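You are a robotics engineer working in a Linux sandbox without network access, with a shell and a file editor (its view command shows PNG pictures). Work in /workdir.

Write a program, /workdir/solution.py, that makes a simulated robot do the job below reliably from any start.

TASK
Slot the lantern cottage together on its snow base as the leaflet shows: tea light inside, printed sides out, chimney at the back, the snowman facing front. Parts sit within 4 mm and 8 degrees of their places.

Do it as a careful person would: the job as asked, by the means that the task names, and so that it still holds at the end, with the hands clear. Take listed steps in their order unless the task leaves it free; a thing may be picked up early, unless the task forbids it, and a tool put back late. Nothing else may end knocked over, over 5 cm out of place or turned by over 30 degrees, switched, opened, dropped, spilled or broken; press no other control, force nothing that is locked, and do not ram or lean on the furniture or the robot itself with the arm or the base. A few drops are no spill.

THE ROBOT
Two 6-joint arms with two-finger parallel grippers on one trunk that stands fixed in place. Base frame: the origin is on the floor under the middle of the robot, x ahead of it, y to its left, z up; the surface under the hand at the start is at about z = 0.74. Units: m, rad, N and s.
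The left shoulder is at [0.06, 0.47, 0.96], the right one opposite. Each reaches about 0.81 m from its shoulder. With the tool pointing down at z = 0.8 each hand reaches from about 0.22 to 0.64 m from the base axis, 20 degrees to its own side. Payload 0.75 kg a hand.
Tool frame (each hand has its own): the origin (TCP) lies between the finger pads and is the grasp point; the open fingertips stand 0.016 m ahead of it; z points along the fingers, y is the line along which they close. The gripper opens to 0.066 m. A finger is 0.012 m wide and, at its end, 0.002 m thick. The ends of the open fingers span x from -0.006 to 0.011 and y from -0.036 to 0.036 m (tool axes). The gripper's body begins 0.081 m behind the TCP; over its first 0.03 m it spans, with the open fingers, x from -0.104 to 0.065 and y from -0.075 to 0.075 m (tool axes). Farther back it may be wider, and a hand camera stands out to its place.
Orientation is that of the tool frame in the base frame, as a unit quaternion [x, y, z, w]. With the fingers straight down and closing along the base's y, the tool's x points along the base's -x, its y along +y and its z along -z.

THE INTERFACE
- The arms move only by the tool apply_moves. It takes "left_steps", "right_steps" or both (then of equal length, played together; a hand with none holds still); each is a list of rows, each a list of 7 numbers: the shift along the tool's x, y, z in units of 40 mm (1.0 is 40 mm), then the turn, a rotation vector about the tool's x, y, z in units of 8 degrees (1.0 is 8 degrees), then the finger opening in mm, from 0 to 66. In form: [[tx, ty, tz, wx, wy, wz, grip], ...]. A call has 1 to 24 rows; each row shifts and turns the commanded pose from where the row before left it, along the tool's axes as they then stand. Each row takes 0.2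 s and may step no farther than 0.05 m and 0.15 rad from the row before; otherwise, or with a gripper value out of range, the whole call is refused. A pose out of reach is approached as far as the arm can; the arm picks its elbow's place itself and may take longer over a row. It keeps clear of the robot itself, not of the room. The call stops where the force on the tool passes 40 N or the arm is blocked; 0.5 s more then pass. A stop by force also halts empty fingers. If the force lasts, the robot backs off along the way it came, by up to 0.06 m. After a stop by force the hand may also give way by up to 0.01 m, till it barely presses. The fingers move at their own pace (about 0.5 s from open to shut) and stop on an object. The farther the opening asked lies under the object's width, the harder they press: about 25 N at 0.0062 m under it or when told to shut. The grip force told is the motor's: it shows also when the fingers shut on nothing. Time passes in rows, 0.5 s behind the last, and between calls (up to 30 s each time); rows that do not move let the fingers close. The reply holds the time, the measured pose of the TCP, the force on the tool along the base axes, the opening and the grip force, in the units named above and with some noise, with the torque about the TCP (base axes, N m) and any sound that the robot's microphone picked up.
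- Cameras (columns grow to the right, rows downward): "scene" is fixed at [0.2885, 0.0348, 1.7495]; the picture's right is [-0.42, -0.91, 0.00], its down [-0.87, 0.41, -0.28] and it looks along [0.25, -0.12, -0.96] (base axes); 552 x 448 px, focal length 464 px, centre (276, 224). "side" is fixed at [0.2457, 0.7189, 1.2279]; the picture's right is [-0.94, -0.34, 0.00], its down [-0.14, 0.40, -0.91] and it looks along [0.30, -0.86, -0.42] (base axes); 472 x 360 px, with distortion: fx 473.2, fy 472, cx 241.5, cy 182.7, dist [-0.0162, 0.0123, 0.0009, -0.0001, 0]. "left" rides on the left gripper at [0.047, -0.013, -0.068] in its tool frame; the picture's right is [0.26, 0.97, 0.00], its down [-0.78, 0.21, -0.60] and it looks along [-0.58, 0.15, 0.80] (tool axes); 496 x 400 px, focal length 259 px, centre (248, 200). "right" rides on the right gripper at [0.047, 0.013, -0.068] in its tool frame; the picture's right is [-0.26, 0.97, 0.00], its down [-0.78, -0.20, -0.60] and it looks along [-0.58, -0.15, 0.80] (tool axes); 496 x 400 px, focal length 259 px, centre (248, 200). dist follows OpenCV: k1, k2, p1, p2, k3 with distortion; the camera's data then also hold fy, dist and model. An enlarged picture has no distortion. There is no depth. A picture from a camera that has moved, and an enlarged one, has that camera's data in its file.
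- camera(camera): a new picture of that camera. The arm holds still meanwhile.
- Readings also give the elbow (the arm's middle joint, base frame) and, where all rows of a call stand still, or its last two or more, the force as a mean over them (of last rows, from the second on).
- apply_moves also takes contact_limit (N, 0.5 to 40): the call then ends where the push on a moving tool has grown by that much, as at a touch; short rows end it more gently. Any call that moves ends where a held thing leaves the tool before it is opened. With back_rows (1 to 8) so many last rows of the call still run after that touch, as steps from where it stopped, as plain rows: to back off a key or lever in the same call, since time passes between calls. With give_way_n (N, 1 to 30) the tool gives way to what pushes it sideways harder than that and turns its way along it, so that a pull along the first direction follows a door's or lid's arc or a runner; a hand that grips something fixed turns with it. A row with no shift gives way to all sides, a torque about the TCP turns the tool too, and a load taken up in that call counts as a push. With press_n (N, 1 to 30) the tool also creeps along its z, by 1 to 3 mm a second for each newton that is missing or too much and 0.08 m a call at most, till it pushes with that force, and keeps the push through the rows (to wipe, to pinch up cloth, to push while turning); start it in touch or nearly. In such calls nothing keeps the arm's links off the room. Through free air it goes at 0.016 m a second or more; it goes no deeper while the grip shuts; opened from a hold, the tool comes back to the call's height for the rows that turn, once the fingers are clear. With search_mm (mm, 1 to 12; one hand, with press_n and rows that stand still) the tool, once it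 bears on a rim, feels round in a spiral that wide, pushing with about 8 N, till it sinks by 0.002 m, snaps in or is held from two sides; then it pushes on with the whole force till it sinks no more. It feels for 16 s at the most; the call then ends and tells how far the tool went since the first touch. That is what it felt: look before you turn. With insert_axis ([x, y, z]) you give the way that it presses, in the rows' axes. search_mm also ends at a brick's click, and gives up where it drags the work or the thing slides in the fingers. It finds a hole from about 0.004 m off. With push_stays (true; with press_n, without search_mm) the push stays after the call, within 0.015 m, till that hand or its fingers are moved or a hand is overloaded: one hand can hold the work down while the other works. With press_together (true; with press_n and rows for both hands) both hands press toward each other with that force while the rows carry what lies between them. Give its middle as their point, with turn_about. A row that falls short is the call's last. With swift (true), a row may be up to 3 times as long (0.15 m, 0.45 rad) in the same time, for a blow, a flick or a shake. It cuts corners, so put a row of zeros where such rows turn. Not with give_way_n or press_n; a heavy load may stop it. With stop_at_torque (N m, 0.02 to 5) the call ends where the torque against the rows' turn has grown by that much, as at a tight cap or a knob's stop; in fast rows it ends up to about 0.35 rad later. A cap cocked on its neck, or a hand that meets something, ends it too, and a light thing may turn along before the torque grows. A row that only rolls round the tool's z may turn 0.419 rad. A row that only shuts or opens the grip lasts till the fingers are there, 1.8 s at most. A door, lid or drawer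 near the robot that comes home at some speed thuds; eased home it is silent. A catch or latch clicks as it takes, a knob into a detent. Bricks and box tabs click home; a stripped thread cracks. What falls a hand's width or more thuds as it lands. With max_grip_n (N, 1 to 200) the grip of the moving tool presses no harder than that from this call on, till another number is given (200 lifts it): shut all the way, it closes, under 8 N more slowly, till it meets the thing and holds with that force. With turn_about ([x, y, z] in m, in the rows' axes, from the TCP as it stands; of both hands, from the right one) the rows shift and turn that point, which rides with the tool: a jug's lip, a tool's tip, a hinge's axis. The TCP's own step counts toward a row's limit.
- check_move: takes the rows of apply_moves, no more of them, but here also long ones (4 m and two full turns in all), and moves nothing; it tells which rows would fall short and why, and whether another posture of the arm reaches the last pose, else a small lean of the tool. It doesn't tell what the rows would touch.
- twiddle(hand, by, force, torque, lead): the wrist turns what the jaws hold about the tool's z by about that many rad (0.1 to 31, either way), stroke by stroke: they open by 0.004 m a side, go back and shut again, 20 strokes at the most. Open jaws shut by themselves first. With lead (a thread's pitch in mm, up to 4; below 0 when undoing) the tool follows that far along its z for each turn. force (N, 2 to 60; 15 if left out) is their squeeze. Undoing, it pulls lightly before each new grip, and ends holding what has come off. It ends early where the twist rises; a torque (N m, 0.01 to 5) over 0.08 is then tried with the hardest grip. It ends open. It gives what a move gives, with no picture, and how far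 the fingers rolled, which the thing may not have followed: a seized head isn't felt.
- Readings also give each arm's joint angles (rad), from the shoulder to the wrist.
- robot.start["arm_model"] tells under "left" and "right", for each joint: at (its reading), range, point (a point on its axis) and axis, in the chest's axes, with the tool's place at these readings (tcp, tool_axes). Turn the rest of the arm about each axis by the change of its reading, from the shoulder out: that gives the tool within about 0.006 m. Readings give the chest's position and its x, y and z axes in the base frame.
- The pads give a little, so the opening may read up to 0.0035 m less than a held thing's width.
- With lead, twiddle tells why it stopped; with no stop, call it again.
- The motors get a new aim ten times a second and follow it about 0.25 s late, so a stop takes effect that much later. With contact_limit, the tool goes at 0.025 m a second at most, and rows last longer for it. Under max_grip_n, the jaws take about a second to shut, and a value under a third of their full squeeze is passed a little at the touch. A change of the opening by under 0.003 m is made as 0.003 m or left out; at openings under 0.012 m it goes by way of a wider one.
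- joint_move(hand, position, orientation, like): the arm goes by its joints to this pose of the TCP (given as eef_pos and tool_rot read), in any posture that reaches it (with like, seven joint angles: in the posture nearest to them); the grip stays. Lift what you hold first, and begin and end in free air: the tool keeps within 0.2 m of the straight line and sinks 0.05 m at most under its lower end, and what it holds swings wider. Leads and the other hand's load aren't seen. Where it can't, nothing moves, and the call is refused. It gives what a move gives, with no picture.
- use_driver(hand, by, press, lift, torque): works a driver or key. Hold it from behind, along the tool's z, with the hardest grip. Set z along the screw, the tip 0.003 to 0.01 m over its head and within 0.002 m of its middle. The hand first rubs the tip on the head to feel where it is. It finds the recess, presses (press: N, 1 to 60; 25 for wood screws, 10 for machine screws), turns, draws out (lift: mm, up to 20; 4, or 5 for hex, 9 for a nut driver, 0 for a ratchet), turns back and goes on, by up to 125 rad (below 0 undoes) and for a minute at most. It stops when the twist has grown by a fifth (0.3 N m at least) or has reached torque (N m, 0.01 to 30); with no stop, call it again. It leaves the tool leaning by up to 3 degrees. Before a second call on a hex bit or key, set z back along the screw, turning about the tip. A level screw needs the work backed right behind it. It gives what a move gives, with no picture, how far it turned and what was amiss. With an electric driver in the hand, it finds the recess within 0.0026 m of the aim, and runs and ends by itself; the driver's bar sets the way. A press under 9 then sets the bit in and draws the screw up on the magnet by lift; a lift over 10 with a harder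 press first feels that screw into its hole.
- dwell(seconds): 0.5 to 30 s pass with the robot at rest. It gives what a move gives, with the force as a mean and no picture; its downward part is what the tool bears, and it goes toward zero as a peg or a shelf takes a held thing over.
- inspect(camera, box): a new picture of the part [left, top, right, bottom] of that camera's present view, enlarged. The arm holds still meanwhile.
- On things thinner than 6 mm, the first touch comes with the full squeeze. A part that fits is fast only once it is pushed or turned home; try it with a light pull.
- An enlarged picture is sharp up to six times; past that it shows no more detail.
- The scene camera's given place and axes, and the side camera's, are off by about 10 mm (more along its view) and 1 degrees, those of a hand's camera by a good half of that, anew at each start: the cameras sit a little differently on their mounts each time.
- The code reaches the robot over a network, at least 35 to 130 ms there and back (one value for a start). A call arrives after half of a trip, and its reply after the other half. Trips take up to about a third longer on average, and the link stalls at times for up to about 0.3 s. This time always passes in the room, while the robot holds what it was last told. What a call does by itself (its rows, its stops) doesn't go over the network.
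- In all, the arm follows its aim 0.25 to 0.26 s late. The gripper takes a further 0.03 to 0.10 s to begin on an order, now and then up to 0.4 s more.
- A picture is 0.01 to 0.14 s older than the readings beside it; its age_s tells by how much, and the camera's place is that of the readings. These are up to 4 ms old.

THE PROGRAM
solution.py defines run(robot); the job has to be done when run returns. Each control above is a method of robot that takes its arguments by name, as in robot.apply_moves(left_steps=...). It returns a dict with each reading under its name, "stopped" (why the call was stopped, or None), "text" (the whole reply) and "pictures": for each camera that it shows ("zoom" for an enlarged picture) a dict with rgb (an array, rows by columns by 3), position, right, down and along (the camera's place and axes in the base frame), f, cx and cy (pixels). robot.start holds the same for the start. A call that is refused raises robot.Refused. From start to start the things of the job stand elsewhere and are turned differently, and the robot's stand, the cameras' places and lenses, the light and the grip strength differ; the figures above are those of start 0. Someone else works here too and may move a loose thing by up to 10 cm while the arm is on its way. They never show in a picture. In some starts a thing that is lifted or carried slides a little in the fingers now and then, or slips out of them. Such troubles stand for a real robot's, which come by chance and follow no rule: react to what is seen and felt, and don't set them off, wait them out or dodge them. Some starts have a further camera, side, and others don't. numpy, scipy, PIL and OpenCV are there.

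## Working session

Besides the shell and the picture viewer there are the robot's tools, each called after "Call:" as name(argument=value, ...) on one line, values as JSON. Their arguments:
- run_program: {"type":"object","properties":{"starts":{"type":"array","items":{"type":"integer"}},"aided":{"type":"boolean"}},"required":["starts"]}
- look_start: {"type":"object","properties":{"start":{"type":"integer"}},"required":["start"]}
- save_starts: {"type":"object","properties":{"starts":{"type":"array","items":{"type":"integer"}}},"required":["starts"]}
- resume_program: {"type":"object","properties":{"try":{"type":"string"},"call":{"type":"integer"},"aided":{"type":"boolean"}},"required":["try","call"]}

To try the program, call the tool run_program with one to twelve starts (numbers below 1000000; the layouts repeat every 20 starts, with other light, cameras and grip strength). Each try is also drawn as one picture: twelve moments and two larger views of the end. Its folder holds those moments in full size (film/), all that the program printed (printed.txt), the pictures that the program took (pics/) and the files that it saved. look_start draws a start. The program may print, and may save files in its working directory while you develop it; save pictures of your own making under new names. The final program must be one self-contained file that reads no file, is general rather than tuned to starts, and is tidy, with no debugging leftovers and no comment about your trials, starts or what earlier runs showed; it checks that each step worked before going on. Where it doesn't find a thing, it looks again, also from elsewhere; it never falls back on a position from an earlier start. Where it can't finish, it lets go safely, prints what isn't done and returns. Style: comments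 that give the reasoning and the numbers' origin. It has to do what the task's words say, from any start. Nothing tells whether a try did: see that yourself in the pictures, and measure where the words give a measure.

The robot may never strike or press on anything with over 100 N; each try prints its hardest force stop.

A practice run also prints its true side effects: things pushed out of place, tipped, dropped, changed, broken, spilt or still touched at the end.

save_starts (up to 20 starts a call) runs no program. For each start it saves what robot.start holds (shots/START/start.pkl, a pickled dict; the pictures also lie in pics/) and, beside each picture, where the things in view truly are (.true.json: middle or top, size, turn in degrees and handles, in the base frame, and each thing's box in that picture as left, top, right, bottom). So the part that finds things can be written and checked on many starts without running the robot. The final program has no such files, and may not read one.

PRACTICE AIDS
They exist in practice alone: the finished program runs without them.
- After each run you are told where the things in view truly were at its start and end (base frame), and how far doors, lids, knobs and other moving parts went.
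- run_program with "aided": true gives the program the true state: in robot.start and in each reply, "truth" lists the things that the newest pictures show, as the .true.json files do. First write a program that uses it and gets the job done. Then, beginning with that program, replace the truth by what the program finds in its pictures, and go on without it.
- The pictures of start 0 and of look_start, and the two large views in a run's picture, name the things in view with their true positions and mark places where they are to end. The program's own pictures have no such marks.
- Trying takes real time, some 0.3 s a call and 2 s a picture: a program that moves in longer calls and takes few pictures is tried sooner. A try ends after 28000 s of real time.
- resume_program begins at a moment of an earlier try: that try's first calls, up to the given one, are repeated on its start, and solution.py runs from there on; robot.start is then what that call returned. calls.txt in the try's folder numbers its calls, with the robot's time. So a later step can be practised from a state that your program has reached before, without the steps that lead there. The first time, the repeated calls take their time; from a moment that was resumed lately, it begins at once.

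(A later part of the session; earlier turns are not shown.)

```bash
cd /workdir && cat dev/p6_arm.py
```

```text
# ---------------------------------------------------------------------------------------------
# Where the hands truly are. The readings are off by some millimetres and degrees, smoothly with
# the posture, so a Kalman filter learns an error for each joint along with the board's pose.
# ---------------------------------------------------------------------------------------------

def adjoint(pose):
    """Carries a small shift and turn from a pose's own axes into those it is given in."""
    rot, out = pose[:3, :3], np.zeros((6, 6))
    out[:3, :3] = out[3:, 3:] = rot
    out[:3, 3:] = np.cross(pose[:3, 3], rot.T).T * DEG
    return out


class Reckoner:
    """The state: the board's pose, then for each arm six joint errors and the tool's offset."""

    def __init__(self, board):
        self.board = board
        self.errors, self.offsets = [np.zeros(6), np.zeros(6)], [np.eye(4), np.eye(4)]
        self.seen_at = [None, None]
        self.cov = np.diag(np.square([15, 15, 8, 0.4, 0.4, 2] + [1, 1, 1.5, 2, 2, 2, 2, 2, 2, 1, 1, 1] * 2))

    def hand_at(self, arm, joints):
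        """The hand's pose on the board when the joints read so."""
        return inverse(self.board) @ arm.link.forward(joints + self.errors[arm.index])[0] @ self.offsets[arm.index]

    def joints_for(self, arm, pose, near):
        """What the joints must read for the hand to have this pose on the board, or None."""
        errors = self.errors[arm.index]
        joints = arm.link.solve(self.board @ pose @ inverse(self.offsets[arm.index]), near + errors)
        return None if joints is None else joints - errors

    def expect(self, arm):
        """How the hand's pose depends on the state, the state's spread here, and the pose's spread."""
        first, last = 6 + 12 * arm.index, self.seen_at[arm.index]
        cov = self.cov.copy()
        if last is not None:  # the errors change by about a hundredth of the joints' travel
            drift = min(0.008 * np.linalg.norm(arm.joints - last), 0.5) * np.array([0.3, 0.5, 0.7, 1, 1, 1])
            cov[first:first + 6, first:first + 6] += np.diag(drift ** 2)
        tool, slopes = arm.link.forward(arm.joints)
        rows = np.zeros((6, len(cov)))
        rows[:, :6] = -adjoint(inverse(arm.hand.pose))
        rows[:, first:first + 6] = np.kron(np.eye(2), tool[:3, :3].T) @ slopes
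        rows[:, first + 6:first + 12] = np.eye(6)
        return rows, cov, rows @ cov @ rows.T + np.diag(np.square([0.4, 0.4, 0.4, 0.1, 0.1, 0.1]))

    def learn(self, arm, expectation, change, spread):
        """Takes over what a fit found: a change of the hand's pose, and the spread that is left."""
        rows, cov, before = expectation
        gain = cov @ rows.T @ np.linalg.inv(before)
        step = (gain @ change).reshape(-1, 6)
        self.cov = cov - gain @ (before - spread) @ gain.T
        self.board = self.board @ to_pose(step[0])
        for k in (0, 1):
            self.errors[k] = self.errors[k] + step[1 + 2 * k]
            self.offsets[k] = self.offsets[k] @ to_pose(step[2 + 2 * k])
        self.seen_at[arm.index] = arm.joints.copy()

    def doubt_board(self, mm, degrees):
        self.cov[:6, :6] += np.diag(np.square([mm, mm, 0, 0, 0, degrees]))


# ---------------------------------------------------------------------------------------------
# Moving. Friction lets each joint rest anywhere in a band around its aim, so the aim is set
# ahead by half that band in the direction in which the joint is to go.
# ---------------------------------------------------------------------------------------------

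FRICTION = np.array([0.16, 0.75, 0.25, 0.12, 0.15, 0.2])  # half the band, degrees, from the readings
STRETCH = 592.0  # shoulder to wrist: 606 mm with a straight elbow, less a margin for the errors
WRIST = (0.0, 0.0, -200.0)  # where the last three axes meet, in the tool's frame
TRUNK_FRONT, TRUNK_TOP = 175.0, 990.0  # base frame: what check_move allows, and 15 mm more
WALL_SIDE = 578.0  # the room's wall is 600 mm to the right of where the base is found; less a margin


class Trouble(Exception):
    """Something didn't work; the step may be tried afresh."""


class Lost(Trouble):
    """A part isn't where it was believed to be."""


def read_pose(readings, side):
    rot = Rotation.from_quat(readings[side + "_tool_rot"]).as_matrix()
    return frame(rot, 1000 * np.array(readings[side + "_eef_pos"]))


def camera_pose(data):
    return squared_up(frame(np.c_[data["right"], data["down"], data["along"]], 1000 * np.array(data["position"])))


def eased(gap, pace):
    """Shares of a way, one for each row of at most pace (mm) and 7.8 degrees.

    They start and end slowly, so that the joints don't overshoot.
    """
    least = max(np.linalg.norm(gap[:3]) / pace, np.linalg.norm(gap[3:]) / 7.8)
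    middles = np.arange(max(2, np.ceil(min(1.6 * least, least + 3)))) + 0.5
    speeds = np.minimum(np.minimum(middles, middles[::-1]), 3)
    return np.r_[0, np.cumsum(speeds)] / speeds.sum()


class Arm:
    def __init__(self, rig, side):
        start = rig.robot.start
        self.rig, self.side, self.index = rig, side, ("left", "right").index(side)
        chest = squared_up(frame(np.array(start["chest axes"]).T, 1000 * np.array(start["chest position"])))
        self.link = Linkage(start["arm_model"][side], chest)
        self.aim = read_pose(start, side)  # the commanded pose, from which the next row starts
        self.sag = np.array([0, -0.5, 0, 0, 0, 0])  # the middle of the friction band; it is learnt
        self.grip = 66.0
        self.hand = Node(name=side + " hand")
        self.camera = Node(inverse(self.aim) @ camera_pose(start["pictures"][side]), self.hand)
        self.tips = [Node(parent=self.hand, shape=finger_shape(s, FINGER[:2]), sharp=False) for s in (1, -1)]
        self.roots = [Node(parent=tip, shape=finger_shape(s, FINGER[1:]), sharp=False)
                      for s, tip in zip((1, -1), self.tips)]
        self.wrist = Node(parent=self.hand, shape=wrist_shape(), sharp=False)
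        self.update(start)

    def update(self, readings):
        self.reading = read_pose(readings, self.side)
        # The joints are told to 0.1 degrees; the tool's pose, told to 0.1 mm, refines them.
        coarse = np.array(readings[self.side + "_joint angles"])[self.link.used] / DEG
        tool, slopes = self.link.forward(coarse)
        weights = np.array([0.4, 0.4, 0.4, 0.5, 0.5, 0.5])
        self.joints = coarse + np.linalg.lstsq(np.r_[slopes * weights[:, None], np.eye(6)], np.r_[
            gap_between(tool, self.reading) * weights, np.zeros(6)], rcond=None)[0]
        self.opening = 1000 * readings[self.side + "_opening"]
        self.force = np.array(readings[self.side + "_contact_force"])
        for sign, tip in zip((1, -1), self.tips):
            tip.pose = shift(y=sign * self.opening / 2)
        self.hand.pose = self.rig.reckoner.hand_at(self, self.joints)

    def barred(self, pose):
        """The wrist would meet the room's wall, or the trunk, where the robot stops short without a word."""
        x, y, z = apply(self.rig.reckoner.board @ pose, np.r_[self.wrist.shape.points(), [WRIST]]).T
        return ((x < TRUNK_FRONT) & (z < TRUNK_TOP) | (y < self.rig.home[1, 3] - WALL_SIDE)).any()

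    def posture(self, pose):
        """The joints for a pose on the board with the elbow up and the wrist unflipped, or None."""
        world = self.rig.reckoner.board @ pose
        reach = apply(world, WRIST) - self.link.shoulder
        if not 200 < np.linalg.norm(reach) < STRETCH or self.barred(pose):
            return None
        guess = np.array([heading(reach) * self.link.axes[0, 2], 25, 75, 0, 80, 0])
        guess[5] = min(range(-150, 151, 60), key=lambda roll: np.linalg.norm(
            gap_between(self.link.forward(np.r_[guess[:5], roll])[0], world)[3:]))
        joints = self.rig.reckoner.joints_for(self, pose, guess)
        if joints is None:
            return None
        joints[5] = wrap(joints[5])
        low, high = self.link.limits.T
        return joints if joints[4] > 20 and (joints > low + 5).all() and (joints < high - 5).all() else None

    def line(self, goal, pace=20, start=None):
        """The joints along a straight way to a pose on the board."""
        path = [self.joints if start is None else start]
        begin = self.rig.reckoner.hand_at(self, path[0])
        gap = gap_between(begin, goal)
        for share in eased(gap, pace)[1:]:
            path.append(self.rig.reckoner.joints_for(self, moved_by(begin, gap * share), path[-1]))
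            if path[-1] is None:
                raise Trouble(f"the {self.side} arm can't reach")
        return path

    def swing(self, start, end, pace=38):
        """The joints along an even way between two postures."""
        poses = [self.link.forward(start + (end - start) * s)[0] for s in np.linspace(0, 1, 9)]
        longest = np.max([np.abs(gap_between(a, b)) for a, b in zip(poses, poses[1:])], 0)
        return [start + (end - start) * s for s in eased(8 * longest, pace)]

    def aims_along(self, path):
        """The poses to command for a path. The first only takes up the friction."""
        ways = np.diff(path, axis=0)
        self.ways = np.sign(ways) * (np.abs(ways).sum(0) > 0.03)
        leads = self.sag + FRICTION * np.r_[self.ways[:1], self.ways]
        return [self.link.forward(joints + lead)[0] for joints, lead in zip(path, leads)]

    def rows_to(self, aims):
        """The rows that lead the commanded pose through the aims."""
        rows = []
        for aim in aims:
            gap = gap_between(self.aim, aim)
            parts = int(max(np.linalg.norm(gap[:3]) / 48, np.linalg.norm(gap[3:]) / 8.3)) + 1
            for _ in range(parts):
                after = moved_by(self.aim, gap / parts)
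                rows.append([*(to_six(inverse(self.aim) @ after) / [40, 40, 40, 8, 8, 8]).tolist(), self.grip])
                self.aim = after
        return rows

    def lag(self):
        aimed = self.link.solve(self.aim, self.joints)
        return self.sag if aimed is None else aimed - self.joints

    def learn_sag(self, path):
        """After a path through free air, the joints' lag tells where their friction bands lie."""
        lag, ways = self.lag(), self.ways[-1]
        moved = (self.joints - path[max(len(path) - 6, 0)]) * ways > 0.15
        self.sag = np.where(moved, 0.4 * self.sag + 0.6 * (lag - FRICTION * ways), self.sag)
        self.sag = np.clip(self.sag, lag - FRICTION, lag + FRICTION)

    def follow(self, path, learn=True):
        self.rig.together({self: path}, learn)

    def aim_at(self, postures):
        """Commands these joint angles as they are, a row for each."""
        self.rig.play({self: self.rows_to([self.link.forward(joints)[0] for joints in postures])})

        self.grip = float(opening)
        self.rig.play({self: self.rows_to([self.aim] * 2)})

    def nudged(self, joints, point, place):
        """The joints that bring a point of the hand to a place nearby, with three joints alone.

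        Joints that stay put add no friction errors. Shoulder, elbow and forearm follow small
        steps best; where the forearm has too short a lever, the arm's first joint stands in.
        """
        joints = joints.copy()
        for _ in range(2):
            spots = [apply(self.rig.reckoner.hand_at(self, joints + step), point)
                     for step in np.r_[np.zeros((1, 6)), 0.1 * np.eye(6)]]
            slopes = (np.array(spots[1:]) - spots[0]).T / 0.1
            used = [1, 2, 3] if np.linalg.svd(slopes[:, 1:4])[1][-1] > 1.8 else [0, 1, 2]  # mm a degree
            joints[used] += np.linalg.solve(slopes[:, used], place - spots[0])
        return joints

    def settle(self, point, place, slack, tries=6):
        """Brings a point of the hand down to a place, within about slack sideways.

        A stroke lands within about 0.7 mm of the last like it, so it is repeated and trimmed by the
        mean miss. The joints take a run-up each time, or a small trim would be lost in their friction.
        """
        rest, target = self.nudged(self.joints, point, place), np.array(place, float)
        run_up = self.nudged(rest, point, target + 7 * Z_AXIS) - rest
        run_up = np.copysign(np.maximum(np.abs(run_up), [0, 0, 0.3, 0.7, 0, 0]), run_up)
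        lead = FRICTION * np.sign(run_up) * (np.abs(run_up) > 0.01)
        target[2] += 1.5  # it tends to land low, and mustn't touch yet
        for stroke in range(tries):
            end = self.nudged(rest, point, target) + self.sag
            self.aim_at([end + offset for offset in (run_up + lead, run_up + lead, 0.4 * run_up - lead, -lead)])
            miss = place - apply(self.hand.pose, point)
            if np.abs(miss[:2]).max() < slack + 0.1 * stroke and abs(miss[2]) < 1.8:
                return True
            target += np.clip(miss, -3.5, 3.5) * max(1 / (stroke + 1), 0.45)
        return False

    def sink(self, point, depth):
        """Carries on downward from the commanded pose, so that the joints keep their lag."""
        spot, lag = apply(self.hand.pose, point), self.lag()
        self.aim_at([self.nudged(self.joints, point, spot - share * depth * Z_AXIS) + lag
                     for share in np.linspace(0, 1, int(depth / 3.1) + 2)[1:]])

    def dip(self, point, depth):
        """Goes down, or up, by the shoulder alone. The other joints stay put, so a point keeps its line."""
        step, lag = np.eye(6)[1], self.lag().copy()
        rate = (apply(self.rig.reckoner.hand_at(self, self.joints + step), point) - apply(self.hand.pose, point))[2]
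        way = np.sign(-depth / rate)
        lag[1] = self.sag[1] + way * max(way * (lag[1] - self.sag[1]), FRICTION[1])
        self.aim_at([self.joints + lag - share * depth / rate * step
                     for share in np.linspace(0, 1, int(abs(depth) / 2.5) + 2)[1:]])

    def relax(self):
        """Takes the push off whatever the hand holds or touches."""
        self.aim_at([self.joints + self.sag] * 2)


class Rig:
    """The robot's calls, with the arms' state kept up to date."""

    def __init__(self, robot, board):
        self.robot, self.reckoner = robot, Reckoner(board)
        self.home = board  # where the board lay at first
        self.arms = self.left, self.right = Arm(self, "left"), Arm(self, "right")

    def note(self, reply):
        for arm in self.arms:
            arm.update(reply)
        return reply

    def together(self, paths, learn=True):
        self.play({arm: arm.rows_to(arm.aims_along(path)) for arm, path in paths.items()})
        for arm, path in paths.items():
            if np.linalg.norm((arm.link.forward(path[-1])[0] - arm.reading)[:3, 3]) > 16:  # 7 mm is usual
                raise Trouble(f"the {arm.side} hand didn't get there")
            if learn:
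                arm.learn_sag(path)

    def set_grips(self, opening):
        for arm in self.arms:
            arm.grip = float(opening)
        self.play({arm: arm.rows_to([arm.aim] * 3) for arm in self.arms})

    def play(self, rows):
        longest = max(len(own) for own in rows.values())
        steps = {arm.side + "_steps": own + [[0.0] * 6 + [arm.grip]] * (longest - len(own)) for arm, own in rows.items()}
        calls = -(-longest // 24)
        for chunk in np.array_split(np.arange(longest), calls):
            try:
                stopped = self.note(self.robot.apply_moves(**{key: own[chunk[0]:chunk[-1] + 1]
                                                              for key, own in steps.items()}))["stopped"]
            except self.robot.Refused as refusal:
                stopped = f"refused: {refusal}"
            if stopped:
                for arm in rows:
                    arm.aim = arm.reading
                raise Trouble(f"the move was stopped: {stopped}")
```

```bash
cd /workdir && cat dev/p7_scene.py
```

```text
# ---------------------------------------------------------------------------------------------
# What is known of the scene, and how pictures keep it up to date.
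# ---------------------------------------------------------------------------------------------

BOARD_Z = 750.0  # the table at 740 mm and the board's 10 mm; the fits refine it
FLAT = [1, 1, 0.05, 0.05, 0.05, 1]  # the freedom of a thing that lies on a level surface
SLOTTED = [0.5, 0.5, 0.3, 0.3, 1.5, 0.5]  # and the play of a plate in a slot: mm and degrees
LOOSE_FIT = [1, 1, 1, 1.5, 1.5, 1.5]  # what a part that was let go may have moved by
SLANT = 4.4  # a 3 mm plate in its 3.6 mm slot stands upright, or has tipped this far to either side


def pointing_down(x, y, z, yaw):
    return shift(x, y, z) @ turn(Z_AXIS, yaw) @ turn(Y_AXIS, 180)


def find_board(shots):
    """The board's rough pose in the base frame: the blue field with the white base in it."""
    pitch, corner = 5, np.array([-100.0, -900.0])
    grid = np.stack(np.meshgrid(np.arange(240), np.arange(360), indexing="ij"), -1) * pitch + corner
    ground = np.concatenate([grid, np.full((*grid.shape[:2], 1), BOARD_Z)], -1)
    votes = np.zeros(grid.shape[:2], np.float32)
    for data in shots:
        picture = Picture(data, Node(camera_pose(data)))
        points = apply(inverse(picture.camera.pose), ground)
        uv = picture.pixel(np.where(points[..., 2:] > 1, points, [1e3, 1e3, 1]))
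        colours = sample(picture.smoothed(1.0), uv)
        told = picture.inside(uv) & (colours.max(-1) > 60)  # the black robot tells nothing
        wood = np.percentile(features(picture.smoothed(1.0))[..., 1], 90)  # the blue lies 0.65 under it
        votes += np.where(features(colours)[..., 1] < wood - 0.5, 1, -1) * told
    span = np.stack(np.meshgrid(*[np.arange(-90, 91) * pitch] * 2, indexing="ij"), -1)
    best = []
    for yaw in range(-30, 31, 3):
        own = span @ turn(Z_AXIS, yaw)[:2, :2]
        beyond = np.maximum(BOARD_LOW - own, own - BOARD_HIGH).max(-1)
        blue = (beyond < 0) & (np.abs(own) > (75, 122)).any(-1)
        scores = cv2.filter2D(votes, -1, np.where(blue, 1, -0.6 * (beyond < 30)).astype(np.float32),
                              borderType=cv2.BORDER_CONSTANT)
        best.append((scores.max(), yaw, *grid.reshape(-1, 2)[scores.argmax()]))
    score, yaw, x, y = max(best)
    return shift(x, y, BOARD_Z) @ turn(Z_AXIS, yaw) if score > 1500 else None  # 6000 cells are blue


def unlikeness(error):
    """The size of a difference of features, capped; being darker counts little, as shadows do that."""
    weighted = error * np.where(error[..., :1] < 0, [0.35, 1, 1], [0.7, 1, 1])
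    return np.minimum(np.linalg.norm(weighted, axis=-1), 0.5)


def on_board(points, margin=0):
    return ((points[..., :2] > BOARD_LOW - margin) & (points[..., :2] < BOARD_HIGH + margin)).all(-1)


def floor_under(points):
    """The height of the snow base, the board or the table at these places."""
    on_base = (np.abs(points[..., :2]) < (75, 122)).all(-1)
    return np.where(on_base, BASE_TOP, np.where(on_board(points), 0, TABLE_Z))


class Part(Node):
    """A part of the kit.

    goals: its poses on its support, any of which will do. gates: the heights over the goal at
    which it meets a slot or a rim on the way down. grips: the hand's poses in its own frame.
    width: its size between the fingers.
    """

    def __init__(self, name, shape, support, goals, gates, grips, width):
        super().__init__(shape=shape, name=name)
        self.support, self.goals, self.gates, self.grips = support, goals, gates, grips
        self.width = width
        self.opening, self.release = width + 22, width + 12  # to come at it, and to leave it in a tight place
        self.corners = shape.edges().reshape(-1, 3)
        self.middle = (self.corners.min(0) + self.corners.max(0)) / 2
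        self.radius = np.ptp(self.corners, axis=0).mean() / 2
        self.lead = np.array([0, 0, self.corners[:, 2].min()])  # the point that meets a gate first
        self.vain = []  # the grips at which a hand has failed to arrive
        self.rack = None  # its pose in its rack, if it has one
        self.rests = []  # for a loose part, the ways in which it may lie on a level surface
        self.spread = np.diag(np.square(SLOTTED))  # the covariance of its pose as last seen
        self.zoom = 2.5  # for the last look before it goes in
        self.drop = 0.0  # how far above its place it is let go
        self.slant = 0.0  # how far it is to lean toward its printed side for the time being
        self.knocked = False  # it has met a rim since it was last seen, which may have turned it in the fingers
        self.known = self.placed = False

    def grounded(self, pose):
        return shift(z=-apply(pose, self.corners)[:, 2].min()) @ pose

    def may_rest(self, pose, yaws):
        self.rests += [turn(Z_AXIS, yaw) @ self.grounded(pose) for yaw in yaws]

    def freedom(self, mm, degrees):
        """The covariance of a loose part's pose: it lies level unless it may lean on an edge."""
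        points = apply(self.pose, self.corners)
        level = np.ptp(floor_under(points)) == 0 and on_board(points).all() == on_board(points, 10).any()
        sigmas = np.multiply(FLAT if level else 1.3, [mm, mm, mm, degrees, degrees, degrees])
        carry = adjoint(frame(self.pose[:3, :3].T, self.middle))
        return carry @ np.diag(sigmas ** 2) @ carry.T

    def stances(self):
        """The poses that it may have taken by now without leaving its place."""
        if self.name == "roof":  # it slides along its ridge
            return [self.pose @ shift(x) for x in (0, 5, -5)]
        if self.rests or isinstance(self.support, Part) and self.pose[2, 3] > RACK_TOP:  # a fir's foot holds its top
            return [self.pose]
        upright = self.pose @ turn(Y_AXIS, np.arcsin(self.pose[2, 0]) / DEG)
        return [upright @ turn(Y_AXIS, lean) for lean in (0, SLANT, -SLANT)]

    def footing(self):
        """Where its support belongs, also if that isn't there yet."""
        support = self.support
        return support.footing() @ support.goals[0] if isinstance(support, Part) else support.world()

    def error(self):
        """The shift of its middle and its turn to the nearest of its places in the leaflet."""
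        places = [self.footing() @ goal @ turn(Y_AXIS, -self.slant) for goal in self.goals]
        gaps = [gap_between(self.world() @ shift(*self.middle), place @ shift(*self.middle)) for place in places]
        return min(gaps, key=lambda gap: np.linalg.norm(gap[3:]))

    def sits(self):
        """Whether it is well within the task's 4 mm and 8 degrees of its place.

        Under the roof's weight a gable goes on tipping from about 2 degrees on, and a wall mustn't be in its way.
        """
        error = self.error()
        limit = 2.2 if "gable" in self.name else 3 if "wall" in self.name else 6
        return np.linalg.norm(error[:3]) < 3.3 and np.linalg.norm(error[3:] * [1, 1, self.name != "tea light"]) < limit


def make_parts(base):
    parts = {}

    def add(name, *more):
        parts[name] = Part(name, *more)
        return parts[name]

    def around(pose, step):
        return [pose @ turn(Z_AXIS, yaw) for yaw in range(0, 360, step)]

    def plate(name, support, goals, gates, depth):
        shape = plate_shape(name)
        # The fingertips reach so deep from its top. Leaning a little keeps the hand off the house.
        # A gable is taken off its middle, or the camera would stand over its edge and miss its lower corner.
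        top = shift(z=shape.edges()[..., 2].max() - depth)
        grips = [top @ turn(X_AXIS, lean) @ pointing_down(0, 0, FINGERTIP, yaw) @ shift(12 * ("gable" in name))
                 for lean in (0, 15, -15) for yaw in (90, -90)]
        part = add(name, shape, support, goals, gates, grips, 3)
        part.pose = part.rack = shift(*RACKS[name][:2], RACK_TOP if name in SLOTS else 3)
        part.known = True

    def slotted(name, depth):
        x, y, yaw = SLOTS[name]
        plate(name, base, [shift(x, y, BASE_TOP) @ turn(Z_AXIS, yaw)], [TAB], depth)

    # They are listed in the leaflet's order.
    light = add("tea light", tea_light_shape(), base, around(shift(RING_X, 0, BASE_TOP), 15), [4],
                around(pointing_down(0, 0, 7 + FINGERTIP, 0), 30), 36)
    light.may_rest(np.eye(4), [0])
    for name, depth in (("door gable", 33), ("back gable", 33), ("right wall", 22), ("left wall", 22)):
        slotted(name, depth)
    # A block under the ridge, 13.7 mm deep, goes between the gables with 2 mm to spare at each end.
    roof = add("roof", roof_shape(), base, [shift(RING_X, 0, BASE_TOP + 54)], [13.7],
               around(pointing_down(1, 0, 48 + FINGERTIP, 0), 180), 3)
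    roof.lead = np.array([0, 0, 28.2])
    roof.may_rest(np.eye(4), range(0, 360, 20))
    roof.zoom = light.zoom = 1  # enlarged, one fills the view and the other's faint edges get lost
    # The chimney may lie in any way, so the hand may lean from its axis by up to nearly a half turn.
    grips = [side @ shift(z=height) @ turn(Y_AXIS, lean) @ pointing_down(0, 0, FINGERTIP - depth, roll)
             for lean, height, depth in ((0, 10, 6), (55, 12.5, 4.5), (70, 12.5, 5), (90, 12.5, 6), (145, 10, 4.5))
             for side in around(np.eye(4), 90) for roll in (0, 180)[:1 + (lean > 0)]]
    chimney = add("chimney", chimney_shape(), roof, around(shift(SOCKET_X, 0, SOCKET_TOP), 90), [PEG], grips, 16)
    # The roof lies loose on the gables. Dragged by 2 mm, it tips them over, so nothing is pushed home on it.
    roof.drop, chimney.drop = 3.0, 4.5
    chimney.rack = shift(*CHIMNEY_RACK, RACK_TOP)
    for lean, yaws in ((0, (0, 30, 60)), (180, (0, 30, 60)), (90, range(0, 360, 30))):
        chimney.may_rest(turn(Y_AXIS, lean), yaws)
    slotted("tall fir foot", 20)
    slotted("short fir foot", 17)
    for size in ("tall", "short"):
        outline = OUTLINES[size + " fir foot"]
        plate(size + " fir top", parts[size + " fir foot"], [turn(Z_AXIS, a) for a in (90, -90)],
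              [outline[-3][1], outline[-1][1]], 30)
    slotted("snowman", 23)
    slotted("fence", 16)
    return parts


class Scene:
    def __init__(self, rig):
        self.rig, self.robot, self.reckoner = rig, rig.robot, rig.reckoner
        self.board, self.base = Node(shape=board_shape()), Node(shape=base_shape())
        self.ring = Node(parent=self.base, shape=ring_shape(), sharp=False)  # its shading misleads
        # Under the roof the gaps between the plates are too fine and dark to tell anything: this fills them.
        self.core = Node(parent=self.base, shape=block(63, 84.4, BASE_TOP, 72, RED, RING_X), sharp=False)
        self.parts = make_parts(self.base)

    def things(self):
        return [self.board, self.base, self.ring] + [part for part in self.parts.values() if part.known]

    def bodies(self, viewer=None):
        hands = [node for arm in self.rig.arms for node in arm.tips + arm.roots + [arm.wrist] * (arm is not viewer)]
        return self.things() + hands + [self.core] * int(self.parts["roof"].placed)

    def snap(self, arm, point=None, zoom=1):
        """A picture of a hand's camera, enlarged around a point of the board's frame if one is given."""
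        if zoom == 1:
            return Picture(self.robot.camera(camera=arm.side)["pictures"][arm.side], arm.camera)
        view = Picture(self.robot.start["pictures"][arm.side], arm.camera)
        half = view.size / (2 * zoom)
        middle = np.clip(view.project(point), half, view.size - half)
        box = [int(round(v)) for v in (*(middle - half), *(middle + half))]
        return Picture(self.robot.inspect(camera=arm.side, box=box)["pictures"]["zoom"], arm.camera)

    def calibrate(self, arm):
        """Finds how the camera sits relative to the fingers, from their edges at three openings."""
        spread, mount = np.diag(np.square([5, 5, 6, 0.7, 0.7, 0.7])), arm.camera.pose
        guesses = sorted(itertools.product((0, -9, 9), repeat=3), key=np.linalg.norm)
        for tip in arm.tips:
            tip.sharp = True
        for opening, zoom, reaches in ((66, 1, (24, 14, 8, 4, 3)), (36, 2.2, (14, 7, 4)), (12, 2.6, (12, 6, 4))):
            arm.set_grip(opening)
            picture = self.snap(arm, arm.hand.pose[:3, 3], zoom).without_colours()
            results = []
            for guess in guesses:
                arm.camera.pose = mount @ shift(*guess)
                fit = Fit([picture], arm.tips + arm.roots, {arm.camera: spread}, reaches, {arm.camera: mount})
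                results.append((fit.support()[0], arm.camera.pose, fit.spread(arm.camera)))
                if results[-1][0] > 0.85:
                    break
            share, mount, spread = max(results, key=lambda result: result[0])
            arm.camera.pose, guesses = mount, guesses[:1]
        for tip in arm.tips:
            tip.sharp = False
        arm.grip = 66
        return share > 0.6

    def register(self, arm, picture, unsure=None):
        """Fits the hand and the base to a picture. False if too few edges are where they should be."""
        expectation = self.reckoner.expect(arm)
        free = {arm.hand: expectation[2], self.base: np.multiply(FLAT, [0.4, 0.4, 1, 1, 1, 0.15])}
        prior, mount = {node: node.pose.copy() for node in free}, arm.camera.pose.copy()
        light = self.parts["tea light"]  # it hardly stands out from the snow
        bodies = [body.blunt() if body is unsure or body is light and light.placed else body for body in self.bodies(arm)]
        fixed = [body for body in self.things() if not body.rides_on(arm.hand)]
        sigmas = np.sqrt(np.diag(expectation[2]))
        doubt = 2.5 * picture.f * (sigmas[:2].max() / arm.camera.world()[2, 3] + sigmas[3:].max() * DEG)  # px
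        near = int(6 + picture.f / 130)
        best, poses, least = None, prior, 0.5
        for search in (doubt, 2 * doubt + 2 * near):
            if search > 1.3 * near:
                roll = 2 * sigmas[5] + 1
                picture.aim_camera(bodies, int(min(search, 110)), np.linspace(-roll, roll, 2 * int(roll / 2) + 1)
                                   if roll > 2 else (0,))
                arm.hand.pose, arm.camera.pose = arm.camera.world() @ inverse(mount), mount.copy()
            rounds = (2 * near,) * int(search > 4 * near) + (near, near // 2 + 1, 3)
            fit = Fit([picture], bodies, free, rounds, prior)
            share, hits = fit.support(fixed)
            if share > least and hits > (4 if share > 0.85 else 10):  # a held part may hide nearly all
                best, poses, least = fit, {node: node.pose for node in free}, share + 0.05
            for node in free:
                node.pose = prior[node].copy()
            if least > 0.72:
                break
        for node in free:
            node.pose = poses[node]
        if best:
            change = to_six(inverse(prior[arm.hand]) @ arm.hand.pose)
            self.reckoner.learn(arm, expectation, change, best.spread(arm.hand))
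        return best is not None

    def look(self, arm, point=None, zoom=1, unsure=None):
        """Takes a picture and fits the hand to it; if that fails, the whole view, and then with more doubt."""
        for attempt in range(3):
            picture = self.snap(arm, point, 1 if attempt else zoom)
            if self.register(arm, picture, unsure):
                return picture
            if attempt or zoom == 1:
                self.reckoner.doubt_board(6, 1)
        raise Trouble("the board isn't seen where it should be")

    def scenery(self, arm, part):
        """All but this part, as things that only hide it or stand behind it."""
        return [body.blunt() for body in self.bodies(arm) if body is not part]

    def measure(self, picture, arm, part, guesses, spread):
        """Fits a part from each guess of its pose and keeps the best. Returns its support."""
        bodies, near, results = self.scenery(arm, part) + [part], int(6 + picture.f / 130), []
        # How deep a held plate sits hardly shows, so all its guesses are drawn toward the first.
        prior = {part: guesses[0]} if part.parent else None
        for guess in guesses:
            part.pose = guess
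            share, hits = Fit([picture], bodies, {part: spread}, (near, near // 2 + 1, 3), prior).support()
            results.append((share * np.sqrt(hits) * (1 if results else 1.1), share, hits, part.pose))
        _, share, hits, part.pose = max(results, key=lambda result: result[0])
        return share, hits

    def examine(self, arm, part, guesses, spread, point=None, zoom=1):
        """Places the hand by all else in a new picture, and then measures the part in it."""
        return self.measure(self.look(arm, point, zoom, part), arm, part, guesses, spread)

    def check(self, arm, part):
        """Looks whether a part that was put in its place sits there."""
        share, _ = self.examine(arm, part, part.stances(), LOOSE_FIT)
        part.placed = share > 0.42 and part.sits()
        return part.placed

    def strangers(self, picture, arm, radius):
        """Places around the board where the picture shows something that no model explains.

        Returns them, the likeliest first, with the picture's colour cast.
        """
        error, owners = picture.misfit(self.bodies(arm))
        pixels = np.stack(np.meshgrid(*[np.arange(n, dtype=float) for n in picture.size]), -1)
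        ground = picture.at_height(pixels, 0.5 * radius)
        near = ((ground[..., :2] > BOARD_LOW - 58) & (ground[..., :2] < BOARD_HIGH + [0, 90])).all(-1)
        near &= cv2.dilate((owners >= len(self.things())).astype(np.uint8), np.ones((25, 25), np.uint8)) == 0
        odd, cast = np.zeros(near.shape, np.uint8), np.zeros(3)
        for index in (-1, 1, 0):  # the table, the base and the board, each against its own usual look
            own = near & (owners == index)
            if own.sum() > 500:
                cast = np.median(error[own], axis=0)
                odd[own] = unlikeness(error[own] - cast) > 0.22
        size = radius * picture.f / picture.camera.world()[2, 3]
        odd = cv2.morphologyEx(odd, cv2.MORPH_OPEN, np.ones((5, 5), np.uint8))  # thinner streaks are edges
        heat, places = cv2.GaussianBlur(odd.astype(np.float32), (0, 0), 0.6 * size), []
        while heat.max() > 0.22 and len(places) < 4:
            v, u = np.unravel_index(heat.argmax(), heat.shape)
            places.append(ground[v, u])
            cv2.circle(heat, (int(u), int(v)), int(2.5 * size), 0, -1)
        return places, cast

    def identify(self, picture, arm, part, place, cast):
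        """Tries each way in which the part may rest near a place. True if the best explains the picture."""
        size = part.radius * picture.f / picture.camera.world()[2, 3]
        picture, others = picture.around(place, 3.5 * size + 10), self.scenery(arm, part)
        without = unlikeness(picture.misfit(others, cast)[0])
        results = []

        def rate(freedom, favour=1.0):
            fit = Fit([picture], others + [part], {part: freedom}, (int(0.2 * size) + 4, int(0.1 * size) + 3, 4, 3))
            error, owners = picture.misfit(others + [part], cast)
            gain = (without - unlikeness(error))[owners == len(others)].sum() / (np.pi * size ** 2)
            share, hits = fit.support()
            results.append((favour * gain * share * (hits > 12), share, part.pose, fit.spread(part)))

        def lay(rest, point):
            middle = apply(rest, part.middle)
            seen = picture.at_height(picture.project(point), middle[2])
            floor = float(floor_under(seen))
            seen = picture.at_height(picture.project(point), middle[2] + floor)
            part.pose = shift(*(seen - middle)[:2], floor) @ rest
            return seen[2]

        before = part.pose
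        if part.rack is not None and np.linalg.norm(place - part.rack[:3, 3]) < 25:
            part.pose = part.rack
            rate(SLOTTED, 1.3)  # it would look much the same standing where the rack is, but can't
        for rest in part.rests:
            height = lay(rest, place)
            marks = [mark for mark in picture.marks([self.board, part]) if mark[0] is part]
            if marks:
                move, _, centre = picture.best_shift(marks, int(0.8 * size))
                ends = picture.at_height(np.array([centre, centre + move]), height)
                part.pose = shift(*(ends[1] - ends[0])) @ part.pose
                rate(part.freedom(4, 8))
        # Some of its ways look much alike, so all get a try where the edges fitted best.
        _, share, pose, _ = max(results + [(0, 0, None, None)], key=lambda result: result[1])
        if share > 0.55 and len(part.rests) > 1:
            for rest in part.rests:
                lay(rest, apply(pose, part.middle))
                rate(part.freedom(4, 8))
        score, share, pose, spread = max(results + [(0, 0, None, None)], key=lambda result: result[0])
        part.known = score > 0.025 and share > 0.55
        part.pose, part.spread = (pose, spread) if part.known else (before, part.spread)
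        return part.known

    def search(self, picture, arm, part):
        places, cast = self.strangers(picture, arm, part.radius)
        last = apply(part.pose, part.middle)  # white things don't stand out on the snow
        places += [last] * int(picture.inside(picture.project(last)))
        return any(self.identify(picture, arm, part, place, cast) for place in places)

    def obstacles(self, ignore=()):
        """A search tree of the surfaces that stand up from the board."""
        points = np.concatenate([apply(body.world(), body.shape.points()) for body in self.things()
                                 if body not in ignore])
        return cKDTree(points[points[:, 2] > 1])

    def hull(self, arm, opening, held=()):
        """Points on the gripper and on what it holds, in its own frame."""
        points = [arm.wrist.shape.points(10)] + [apply(part.pose, part.shape.points()) for part in held]
        for sign, tip, root in zip((1, -1), arm.tips, arm.roots):
            points += [node.shape.points() + (0, sign * opening / 2, 0) for node in (tip, root)]
        return np.concatenate(points)


def room(tree, pose, points, enough=25):
    """How far the points of a body in this pose keep from the obstacles, up to enough."""
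    return min(tree.query(apply(pose, points), distance_upper_bound=enough)[0].min(), enough)


def headroom(pose, points):
    """How far the points of a body in this pose keep above the board and the table."""
    points = apply(pose, points)
    return (points[:, 2] - np.where(on_board(points, 2), 0, TABLE_Z)).min()
```

```bash
cd /workdir && cat dev/p8_skills.py
```

```text
# ---------------------------------------------------------------------------------------------
# Handling the parts.
# ---------------------------------------------------------------------------------------------

MARGIN = 17.0  # kept from everything on the way: the readings' errors and the arm's lag
APPROACH = 45.0  # behind a grip, for the look before it
HOVER = 3.0  # over a slot's mouth for the last look


class Hands:
    def __init__(self, scene):
        self.scene, self.rig = scene, scene.rig

    def held(self, arm):
        return [part for part in self.scene.parts.values() if part.parent is arm.hand]

    def route(self, arm, joints, goal, hull, tree, margin):
        """A way that rises as far as the things on it demand, swings over and comes down to the goal, or None."""
        reckoner = self.rig.reckoner
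        here = reckoner.hand_at(arm, joints)

        def clear(posture):
            pose = reckoner.hand_at(arm, posture)
            return (headroom(pose, hull) > margin + 5 and room(tree, pose, hull, margin + 1) > margin
                    and not arm.barred(pose))

        rises = range(0, 260, 15)
        starts = {up: reckoner.joints_for(arm, shift(z=up) @ here, joints) for up in rises}
        ends = {up: arm.posture(shift(z=up) @ goal) for up in rises}
        starts, ends = ({up: posture for up, posture in own.items() if posture is not None and clear(posture)}
                        for own in (starts, ends))
        shares = np.linspace(0, 1, 33)[1:-1][np.argsort(np.arange(1, 32) % 4 > 0, kind="stable")]  # coarse ones first
        for up, down in sorted(itertools.product(starts, ends), key=lambda pair: sum(pair) + 0.2 * max(pair)):
            if all(clear(starts[up] + (ends[down] - starts[up]) * share) for share in shares):
                path = arm.line(shift(z=up) @ here, start=joints) if up else [joints]
                path += arm.swing(path[-1], ends[down])[1:]
                return path + (arm.line(goal, start=path[-1])[1:] if down else [])
        return None

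    def travel(self, arm, goal):
        held = self.held(arm)
        tree, hull = self.scene.obstacles(held), self.scene.hull(arm, max(arm.opening, arm.grip), held)
        for margin in (MARGIN, 0.6 * MARGIN):
            path = self.route(arm, arm.joints, goal, hull, tree, margin)
            if path:
                return arm.follow(path)
        raise Trouble(f"there is no clear way for the {arm.side} arm")

    def park(self, arm):
        """Out to its own side, where it hides nothing and the other arm has room."""
        spot = inverse(self.rig.reckoner.board) @ pointing_down(300, arm.link.shoulder[1] * 0.95, BOARD_Z + 230, 0)
        if np.linalg.norm(gap_between(arm.hand.pose, spot)[:3]) > 40:
            self.travel(arm, spot)

    def make_way(self, arm, goal):
        """Parks the other arm if this one is to work near it."""
        other = self.rig.arms[1 - arm.index]
        if (other.hand.pose[1, 3] - goal[1, 3]) * np.sign(other.link.shoulder[1]) < 270:
            self.park(other)

    def vantage(self, arm, point, height, tilt, yaws):
        """A pose from which the camera sees a point clear of the fingers, 15 degrees off the tool's axis."""
        for above, yaw in itertools.product((height, height - 30, height - 60), yaws):
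            pose = shift(*point) @ turn(Z_AXIS, yaw) @ turn(Y_AXIS, -tilt) @ pointing_down(0, 0, above, 0)
            pose = pose @ shift(0.28 * (above + 68) - 47)  # the camera sits at 47 and -68 mm in the tool's frame
            if arm.posture(pose) is not None:
                return pose
        return None

    def view(self, point, height=250, arms=None, tilt=0, yaws=(0, 30, -30, 60, -60, 90, -90)):
        """Brings the nearer camera over a point of the board. Returns its arm, or None if out of reach."""
        world = apply(self.rig.reckoner.board, point)
        for arm in arms or sorted(self.rig.arms, key=lambda arm: np.linalg.norm(arm.link.shoulder - world)):
            pose = self.vantage(arm, point, height, tilt, np.multiply(yaws, -np.sign(arm.link.shoulder[1])))
            if pose is not None:
                self.make_way(arm, pose)
                arm.grip = 0 if self.held(arm) else 66
                self.travel(arm, pose)
                return arm
        return None

    def find(self, part):
        """Looks for a loose part, first where it was last known to be and then ever farther off."""
        small = part.radius < 15
        last = apply(part.pose, part.middle) * (1, 1, 0)
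        grid = [np.array([x, y, 0.0]) for x in (-150, -20, 90) for y in np.linspace(-300, 300, 5 if small else 3)]
        spots, aimed = [last] + sorted(grid, key=lambda spot: np.linalg.norm(spot - last)), False
        part.known = False
        while spots:
            spot = spots.pop(0)
            arm = self.view(spot)
            if arm is None:
                continue
            picture = self.scene.look(arm)
            if small:
                picture = self.scene.snap(arm, spot, 2.3)
            if self.scene.search(picture, arm, part):
                if aimed or picture.inside(picture.project(apply(part.pose, part.corners)), -5).all():
                    return
                spots.insert(0, apply(part.pose, part.middle))  # the border cuts it off: aim at it
                part.known, aimed = False, True
        raise Trouble(f"the {part.name} is nowhere to be seen")

    def choose(self, arm, part, targets, lift):
        """The grip and the target that the arm reaches with the most room around the gripper, or None."""
        tree, wrist = self.scene.obstacles([part]), arm.wrist.shape.points()
        hulls = self.scene.hull(arm, part.opening), self.scene.hull(arm, part.release)

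        def rating(pose, hull, rise, least):
            """None if the hand can't be there."""
            fingers = min(room(tree, pose, hull, 12), 12 if headroom(pose, hull) > 0 else -1)
            body = min(room(tree, pose, wrist), headroom(pose, wrist))
            if fingers < least or body < 7:
                return None
            postures = [arm.posture(way) for way in (pose, shift(z=rise) @ pose, pose @ shift(z=-APPROACH * least))]
            if any(joints is None for joints in postures):
                return None
            roll, forearm = postures[0][5], postures[0][3]
            strain = 0.01 * (abs(roll) + abs(roll - arm.joints[5])) + 0.04 * abs(forearm) + 25 * (1 + pose[2, 2])
            return fingers + min(body, 15) + 0.2 * body - strain

        if part.parent is not None:  # it is in a hand already
            grip = inverse(part.pose)
            ratings = [rating(target @ grip, hulls[1], lift, 0) for target in targets]
            options = [(value, k) for k, value in enumerate(ratings) if value is not None and part.parent is arm.hand]
            return (grip, targets[max(options)[1]]) if options else None
        options = []
        for grip in part.grips:
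            first = rating(part.world() @ grip, hulls[0], 60, 1) if (part.world() @ grip)[2, 2] < -0.75 else None
            if first is not None:
                for target in targets:
                    last = rating(target @ grip, hulls[1], lift, 0) if (target @ grip)[2, 2] < 0.1 else None
                    if last is not None:
                        failures = sum(grip is vain for vain in part.vain)
                        options.append((first + last - 30 * failures, len(options), grip, target))
        for _, _, grip, target in sorted(options, reverse=True)[:8]:
            load = np.r_[self.scene.hull(arm, part.width), apply(inverse(grip), part.shape.points())]
            if self.route(arm, arm.posture(part.world() @ grip), shift(z=lift) @ target @ grip, load, tree, MARGIN):
                return grip, target
        return None

    def grasp(self, arm, part, grip):
        """Comes over a part, looks how it stands by now, and shuts the fingers on it."""
        self.make_way(arm, part.world())
        arm.grip = part.opening
        part.vain.append(grip)
        self.travel(arm, part.world() @ grip @ shift(z=-APPROACH))
        part.vain.pop()
        before = part.pose
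        spread = part.spread + (part.freedom(1.5, 2) if part.rests else 0)
        if self.scene.examine(arm, part, part.stances(), spread)[0] < 0.45:
            part.pose = before
            raise Lost(f"the {part.name} isn't where it was")
        goal = part.world() @ grip
        arm.follow(arm.line(goal, 10))
        miss = gap_between(arm.hand.pose, goal)
        if np.abs(miss[:2]).max() > 1.8 or abs(miss[2]) > 2.5:
            arm.settle(np.zeros(3), goal[:3, 3], 1.4, 3)
        arm.set_grip(0)
        part.attach(arm.hand)
        # The pads square it up and centre it; it keeps what they leave free.
        part.pose = to_pose(to_six(part.pose @ grip) * [1, 0, 1, 0, 1, 0]) @ inverse(grip)
        part.placed = False

    def take(self, arm, part, grip):
        if part.parent is None:
            self.grasp(arm, part, grip)
            arm.follow(arm.line(shift(z=30) @ arm.hand.pose, 8))
        self.check_hold(arm, part, fresh=True)

    def recover(self, part, lost):
        """After a trouble: backs the hands off whatever they were at, and sees whether the part is still held."""
        for arm in self.rig.arms:
            if arm.hand.pose[2, 3] < 140 and arm.posture(shift(z=50) @ arm.hand.pose) is not None:
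                arm.relax()
                self.back_off(arm)
            if part.parent is arm.hand:
                try:
                    self.check_hold(arm, part, fresh=True)
                    lost = False
                except Lost:
                    arm.set_grip(66)
                    part.attach(None)
                    lost = True
        part.known = part.known and not lost

    def check_hold(self, arm, part, point=None, fresh=False):
        """Measures the held part, with a close look at a point if one is given.

        It may slide and turn between the pads; across them it stays as first seen.
        """
        carry, pads = adjoint(inverse(part.pose)), shift(z=FINGERTIP / 2)
        sigmas = [1.5, 0.3, 2, 0.4, 1.5, 0.5] if fresh else [1.5, 0.15, 2, 0.2, 2 + 2 * part.knocked, 0.2]
        slips = [np.eye(4), shift(*arm.hand.pose[2, :3] * -6)]
        slips += [pads @ turn(Y_AXIS, angle) @ inverse(pads) for angle in (5, -5) if part.knocked]
        share, hits = self.scene.examine(arm, part, [slip @ part.pose for slip in slips],
                                         carry @ np.diag(np.square(sigmas)) @ carry.T, point, 1 if point is None else part.zoom)
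        part.knocked = False
        # The opening tells of a wide part; a plate is no thicker than the pads give.
        if not (abs(arm.opening - part.width + 1.5) < 3.5 if part.width > 6 else share > 0.35 or hits > 14):
            raise Lost(f"the {part.name} isn't in the hand")

    def let_go(self, arm, part):
        if not part.drop:
            arm.relax()
        arm.set_grip(part.release)
        part.attach(None)
        self.back_off(arm)

    def back_off(self, arm):
        arm.follow(arm.line(shift(z=50) @ arm.hand.pose, 14))

    def lower(self, arm, point, floor, reach):
        """Sinks the hand until a point of it is at the floor or stalls. True if within reach of the floor."""
        def left():
            return apply(arm.hand.pose, point)[2] - floor

        owed = 0.0  # commanded but not gone, which presses with about 1.5 N a mm
        while left() > 1 and owed < (3 if left() < reach else 6):
            before = left()
            step = min(before + 1.5, 9 if owed < 3 else 3)
            arm.sink(point, step)
            owed = max(owed + step - (before - left()), 0)
        return left() < reach

    def ease_in(self, arm, point, gate, floor):
        """Sinks a point of the hand through a gate with hardly a push. False if it stalls on the rim."""
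        def depth():
            return gate - apply(arm.hand.pose, point)[2]

        arm.dip(point, 3.2 - depth())
        for short_of in (-0.8, -0.8, 2.6):  # the shoulder often sticks at first; on the rim it gets one push only
            if depth() < short_of:
                arm.dip(point, 2.2)
        if 1.7 < depth() < gate - floor - 1.5:  # a chamfer lets it go 1.3 mm in vain
            arm.sink(point, gate - floor - depth())
        return depth() > 2.6

    def seat(self, arm, part, place, gates):
        """Lowers the held part through the gates until it sits at the place, and lets go."""
        def above(height):
            return shift(z=height) @ place.world() @ inverse(part.pose)

        def check_support():
            if isinstance(place.parent, Part) and not self.scene.check(arm, place.parent):
                raise Trouble(f"the {place.parent.name} has left its place")

        self.make_way(arm, place.world())
        entry = max(gates[0], GABLE[1][1] * ("wall" in part.name))  # a wall must first pass the gables
        self.travel(arm, above(entry + 13))
        self.check_hold(arm, part)
        check_support()
        path = arm.line(above(entry + HOVER + 3), 6)
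        if entry > gates[0]:
            path += arm.line(above(gates[0] + HOVER + 3), 8, path[-1])[1:]
        arm.follow(path)
        for gate, stop in zip(gates, [gate + HOVER + 3 for gate in gates[1:]] + [part.drop]):
            for offset in ((0, 0), (0, 0), (0, 1.3), (0, -1.3), (1, 0), (-1, 0), (0, 2.6), (0, -2.6)):
                for _ in range(3):  # the hand turns with the part if that has turned in the fingers
                    mouth = apply(place.world(), part.lead + gate * Z_AXIS)
                    # The look takes in the part's near corner, too.
                    self.check_hold(arm, part, mouth + (arm.camera.world()[:3, 3] - mouth) * [0.3, 0.3, 0])
                    if abs(to_six(inverse(place.world()) @ part.world())[3]) < 2.5:
                        break
                    arm.follow(arm.line(above(gate + HOVER + 3), 4))
                point, floor = apply(part.pose, part.lead), mouth[2] - gate + stop
                arm.settle(point, apply(place.world(), part.lead + (*offset, gate + HOVER)), 0.6 if part.drop else 0.8)
                if (self.ease_in(arm, point, mouth[2], floor) if part.drop
                        else self.lower(arm, point, floor, max(0.55 * (gate - stop), 2.5))):
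                    break
                part.knocked = True
                rise = mouth[2] + HOVER + 4 - apply(arm.hand.pose, point)[2]
                if part.drop:
                    arm.dip(point, -rise - 2)
                else:
                    arm.follow(arm.line(shift(z=rise) @ arm.hand.pose, 4), learn=False)
                check_support()
            else:
                raise Trouble(f"the {part.name} doesn't go in")
        self.stand(arm, part, place.world())

    def stand(self, arm, part, target):
        """Lets go of a part that sits at the target; a plate that isn't as it should lean is tipped so first."""
        target = target @ turn(Y_AXIS, -part.slant)
        if not part.rests and abs(to_six(inverse(target) @ part.world())[4]) > 1.2:
            lifted = shift(z=part.world()[2, 3] - target[2, 3] + 0.5)
            arm.follow(arm.line(lifted @ target @ inverse(part.pose), 3), learn=False)
        self.let_go(arm, part)
        part.pose, part.spread = target, np.diag(np.square(SLOTTED))

    def set_down(self, arm, part, target):
        """Puts the held part down on a free place of the board."""
        self.make_way(arm, target)
        self.travel(arm, shift(z=20) @ target @ inverse(part.pose))
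        self.check_hold(arm, part)
        arm.follow(arm.line(shift(z=5) @ target @ inverse(part.pose), 6))
        self.lower(arm, np.zeros(3), arm.hand.pose[2, 3] - headroom(part.world(), part.corners), 3)
        self.let_go(arm, part)
        part.known = False  # it is to be seen afresh how it came to rest

    def rack_grip(self, arm, move):
        """Where this hand holds the board while it slides: at one of the racks, clear of the parts."""
        options, hull = [], self.scene.hull(arm, 30)
        everything = self.scene.obstacles([self.scene.board])
        for name, (x, y, width) in RACKS.items():
            if y * arm.link.shoulder[1] < 0:
                continue
            part = self.scene.parts[name]
            others = everything if part.placed else self.scene.obstacles([self.scene.board, part])
            for yaw, lean in itertools.product((90, -90), (0, 12, 24)):
                tips = shift(x, y + np.sign(y) * width / 4 * (lean > 0), 4) @ turn(X_AXIS, -lean * np.sign(y))
                grip = tips @ pointing_down(0, 0, FINGERTIP, yaw)
                postures = [arm.posture(place @ grip @ shift(z=-back))
                            for place in (np.eye(4), move) for back in (0, 90)]
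                if all(joints is not None for joints in postures):
                    space = min(room(others, grip, hull), room(everything, grip, arm.wrist.shape.points()), 18)
                    # Racks far apart steer best, and near the board's middle line they twist it least.
                    liking = abs(y) / 40 - abs(x + 20) / 50 - lean / 8 - abs(postures[0][5]) / 100
                    if space > 4:
                        options.append((space + liking, len(options), grip))
        if not options:
            raise Trouble(f"the {arm.side} hand reaches no rack to slide the board by")
        return max(options)[2]

    def slide(self, goal):
        """Slides the board to a pose in the base frame, with a rack in each hand."""
        reckoner, arms = self.rig.reckoner, self.rig.arms
        grips = {arm: self.rack_grip(arm, inverse(reckoner.board) @ goal) for arm in arms}
        for arm in sorted(arms, key=lambda arm: abs(arm.hand.pose[1, 3])):  # the one over the middle first
            arm.grip = 32
            self.travel(arm, grips[arm] @ shift(z=-75))
            self.scene.look(arm)
        self.rig.together({arm: arm.line(grips[arm] @ shift(z=-12), 14) for arm in arms})
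        self.rig.together({arm: arm.line(grips[arm], 4) for arm in arms})
        self.rig.set_grips(0)
        holds = {arm: arm.hand.pose.copy() for arm in arms}

        def moved():
            """How the board has moved, as the fingertips tell."""
            (a, b), (c, d) = ([apply(pose, [0, 0, FINGERTIP - 5]) for pose in poses]
                              for poses in (holds.values(), [arm.hand.pose for arm in arms]))
            rot = turn(Z_AXIS, wrap(heading(d - c) - heading(b - a)))
            return shift(*((c + d) / 2 - apply(rot, (a + b) / 2))[:2]) @ rot

        # The soft joints trail their aims under the board's drag, so each leg leads by what the last lacked.
        whole = gap_between(np.eye(4), inverse(reckoner.board) @ goal) * [1, 1, 0, 0, 0, 1]
        legs = int(np.linalg.norm(whole[:2]) / 80) + 1
        leads = {arm: arm.sag.copy() for arm in arms}
        paths = {arm: [arm.joints] for arm in arms}
        try:
            for leg in range(legs + 2):
                shares = np.linspace(min(leg / legs, 1), min((leg + 1) / legs, 1), 8 if leg < legs else 4)[1:]
                rows = {}
                for arm in arms:
                    path = paths[arm] = paths[arm][-1:]
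                    for share in shares:
                        path.append(reckoner.joints_for(arm, to_pose(whole * share) @ holds[arm], path[-1]))
                        if path[-1] is None:
                            raise Trouble(f"the {arm.side} arm can't follow the board")
                    before = arm.lag()
                    rows[arm] = arm.rows_to([arm.link.forward(joints + before + (leads[arm] - before) * min(k / 3, 1))[0]
                                             for k, joints in enumerate(path) if k])
                self.rig.play(rows)
                for arm in arms:
                    leads[arm] = arm.sag + np.clip(leads[arm] - arm.sag + 0.6 * (paths[arm][-1] - arm.joints), -6, 6)
                if leg >= legs - 1 and np.abs(to_six(moved()) - whole).max() < 6:
                    break
        finally:
            self.rig.play({arm: arm.rows_to([arm.link.forward(arm.joints + arm.sag)[0]] * 2) for arm in arms})
            reckoner.board = reckoner.board @ moved()
            reckoner.doubt_board(4, 0.7)
            self.rig.set_grips(32)
            self.rig.together({arm: arm.line(arm.hand.pose @ shift(z=-85), 16) for arm in arms})
        for arm in arms:
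            self.scene.look(arm)
```

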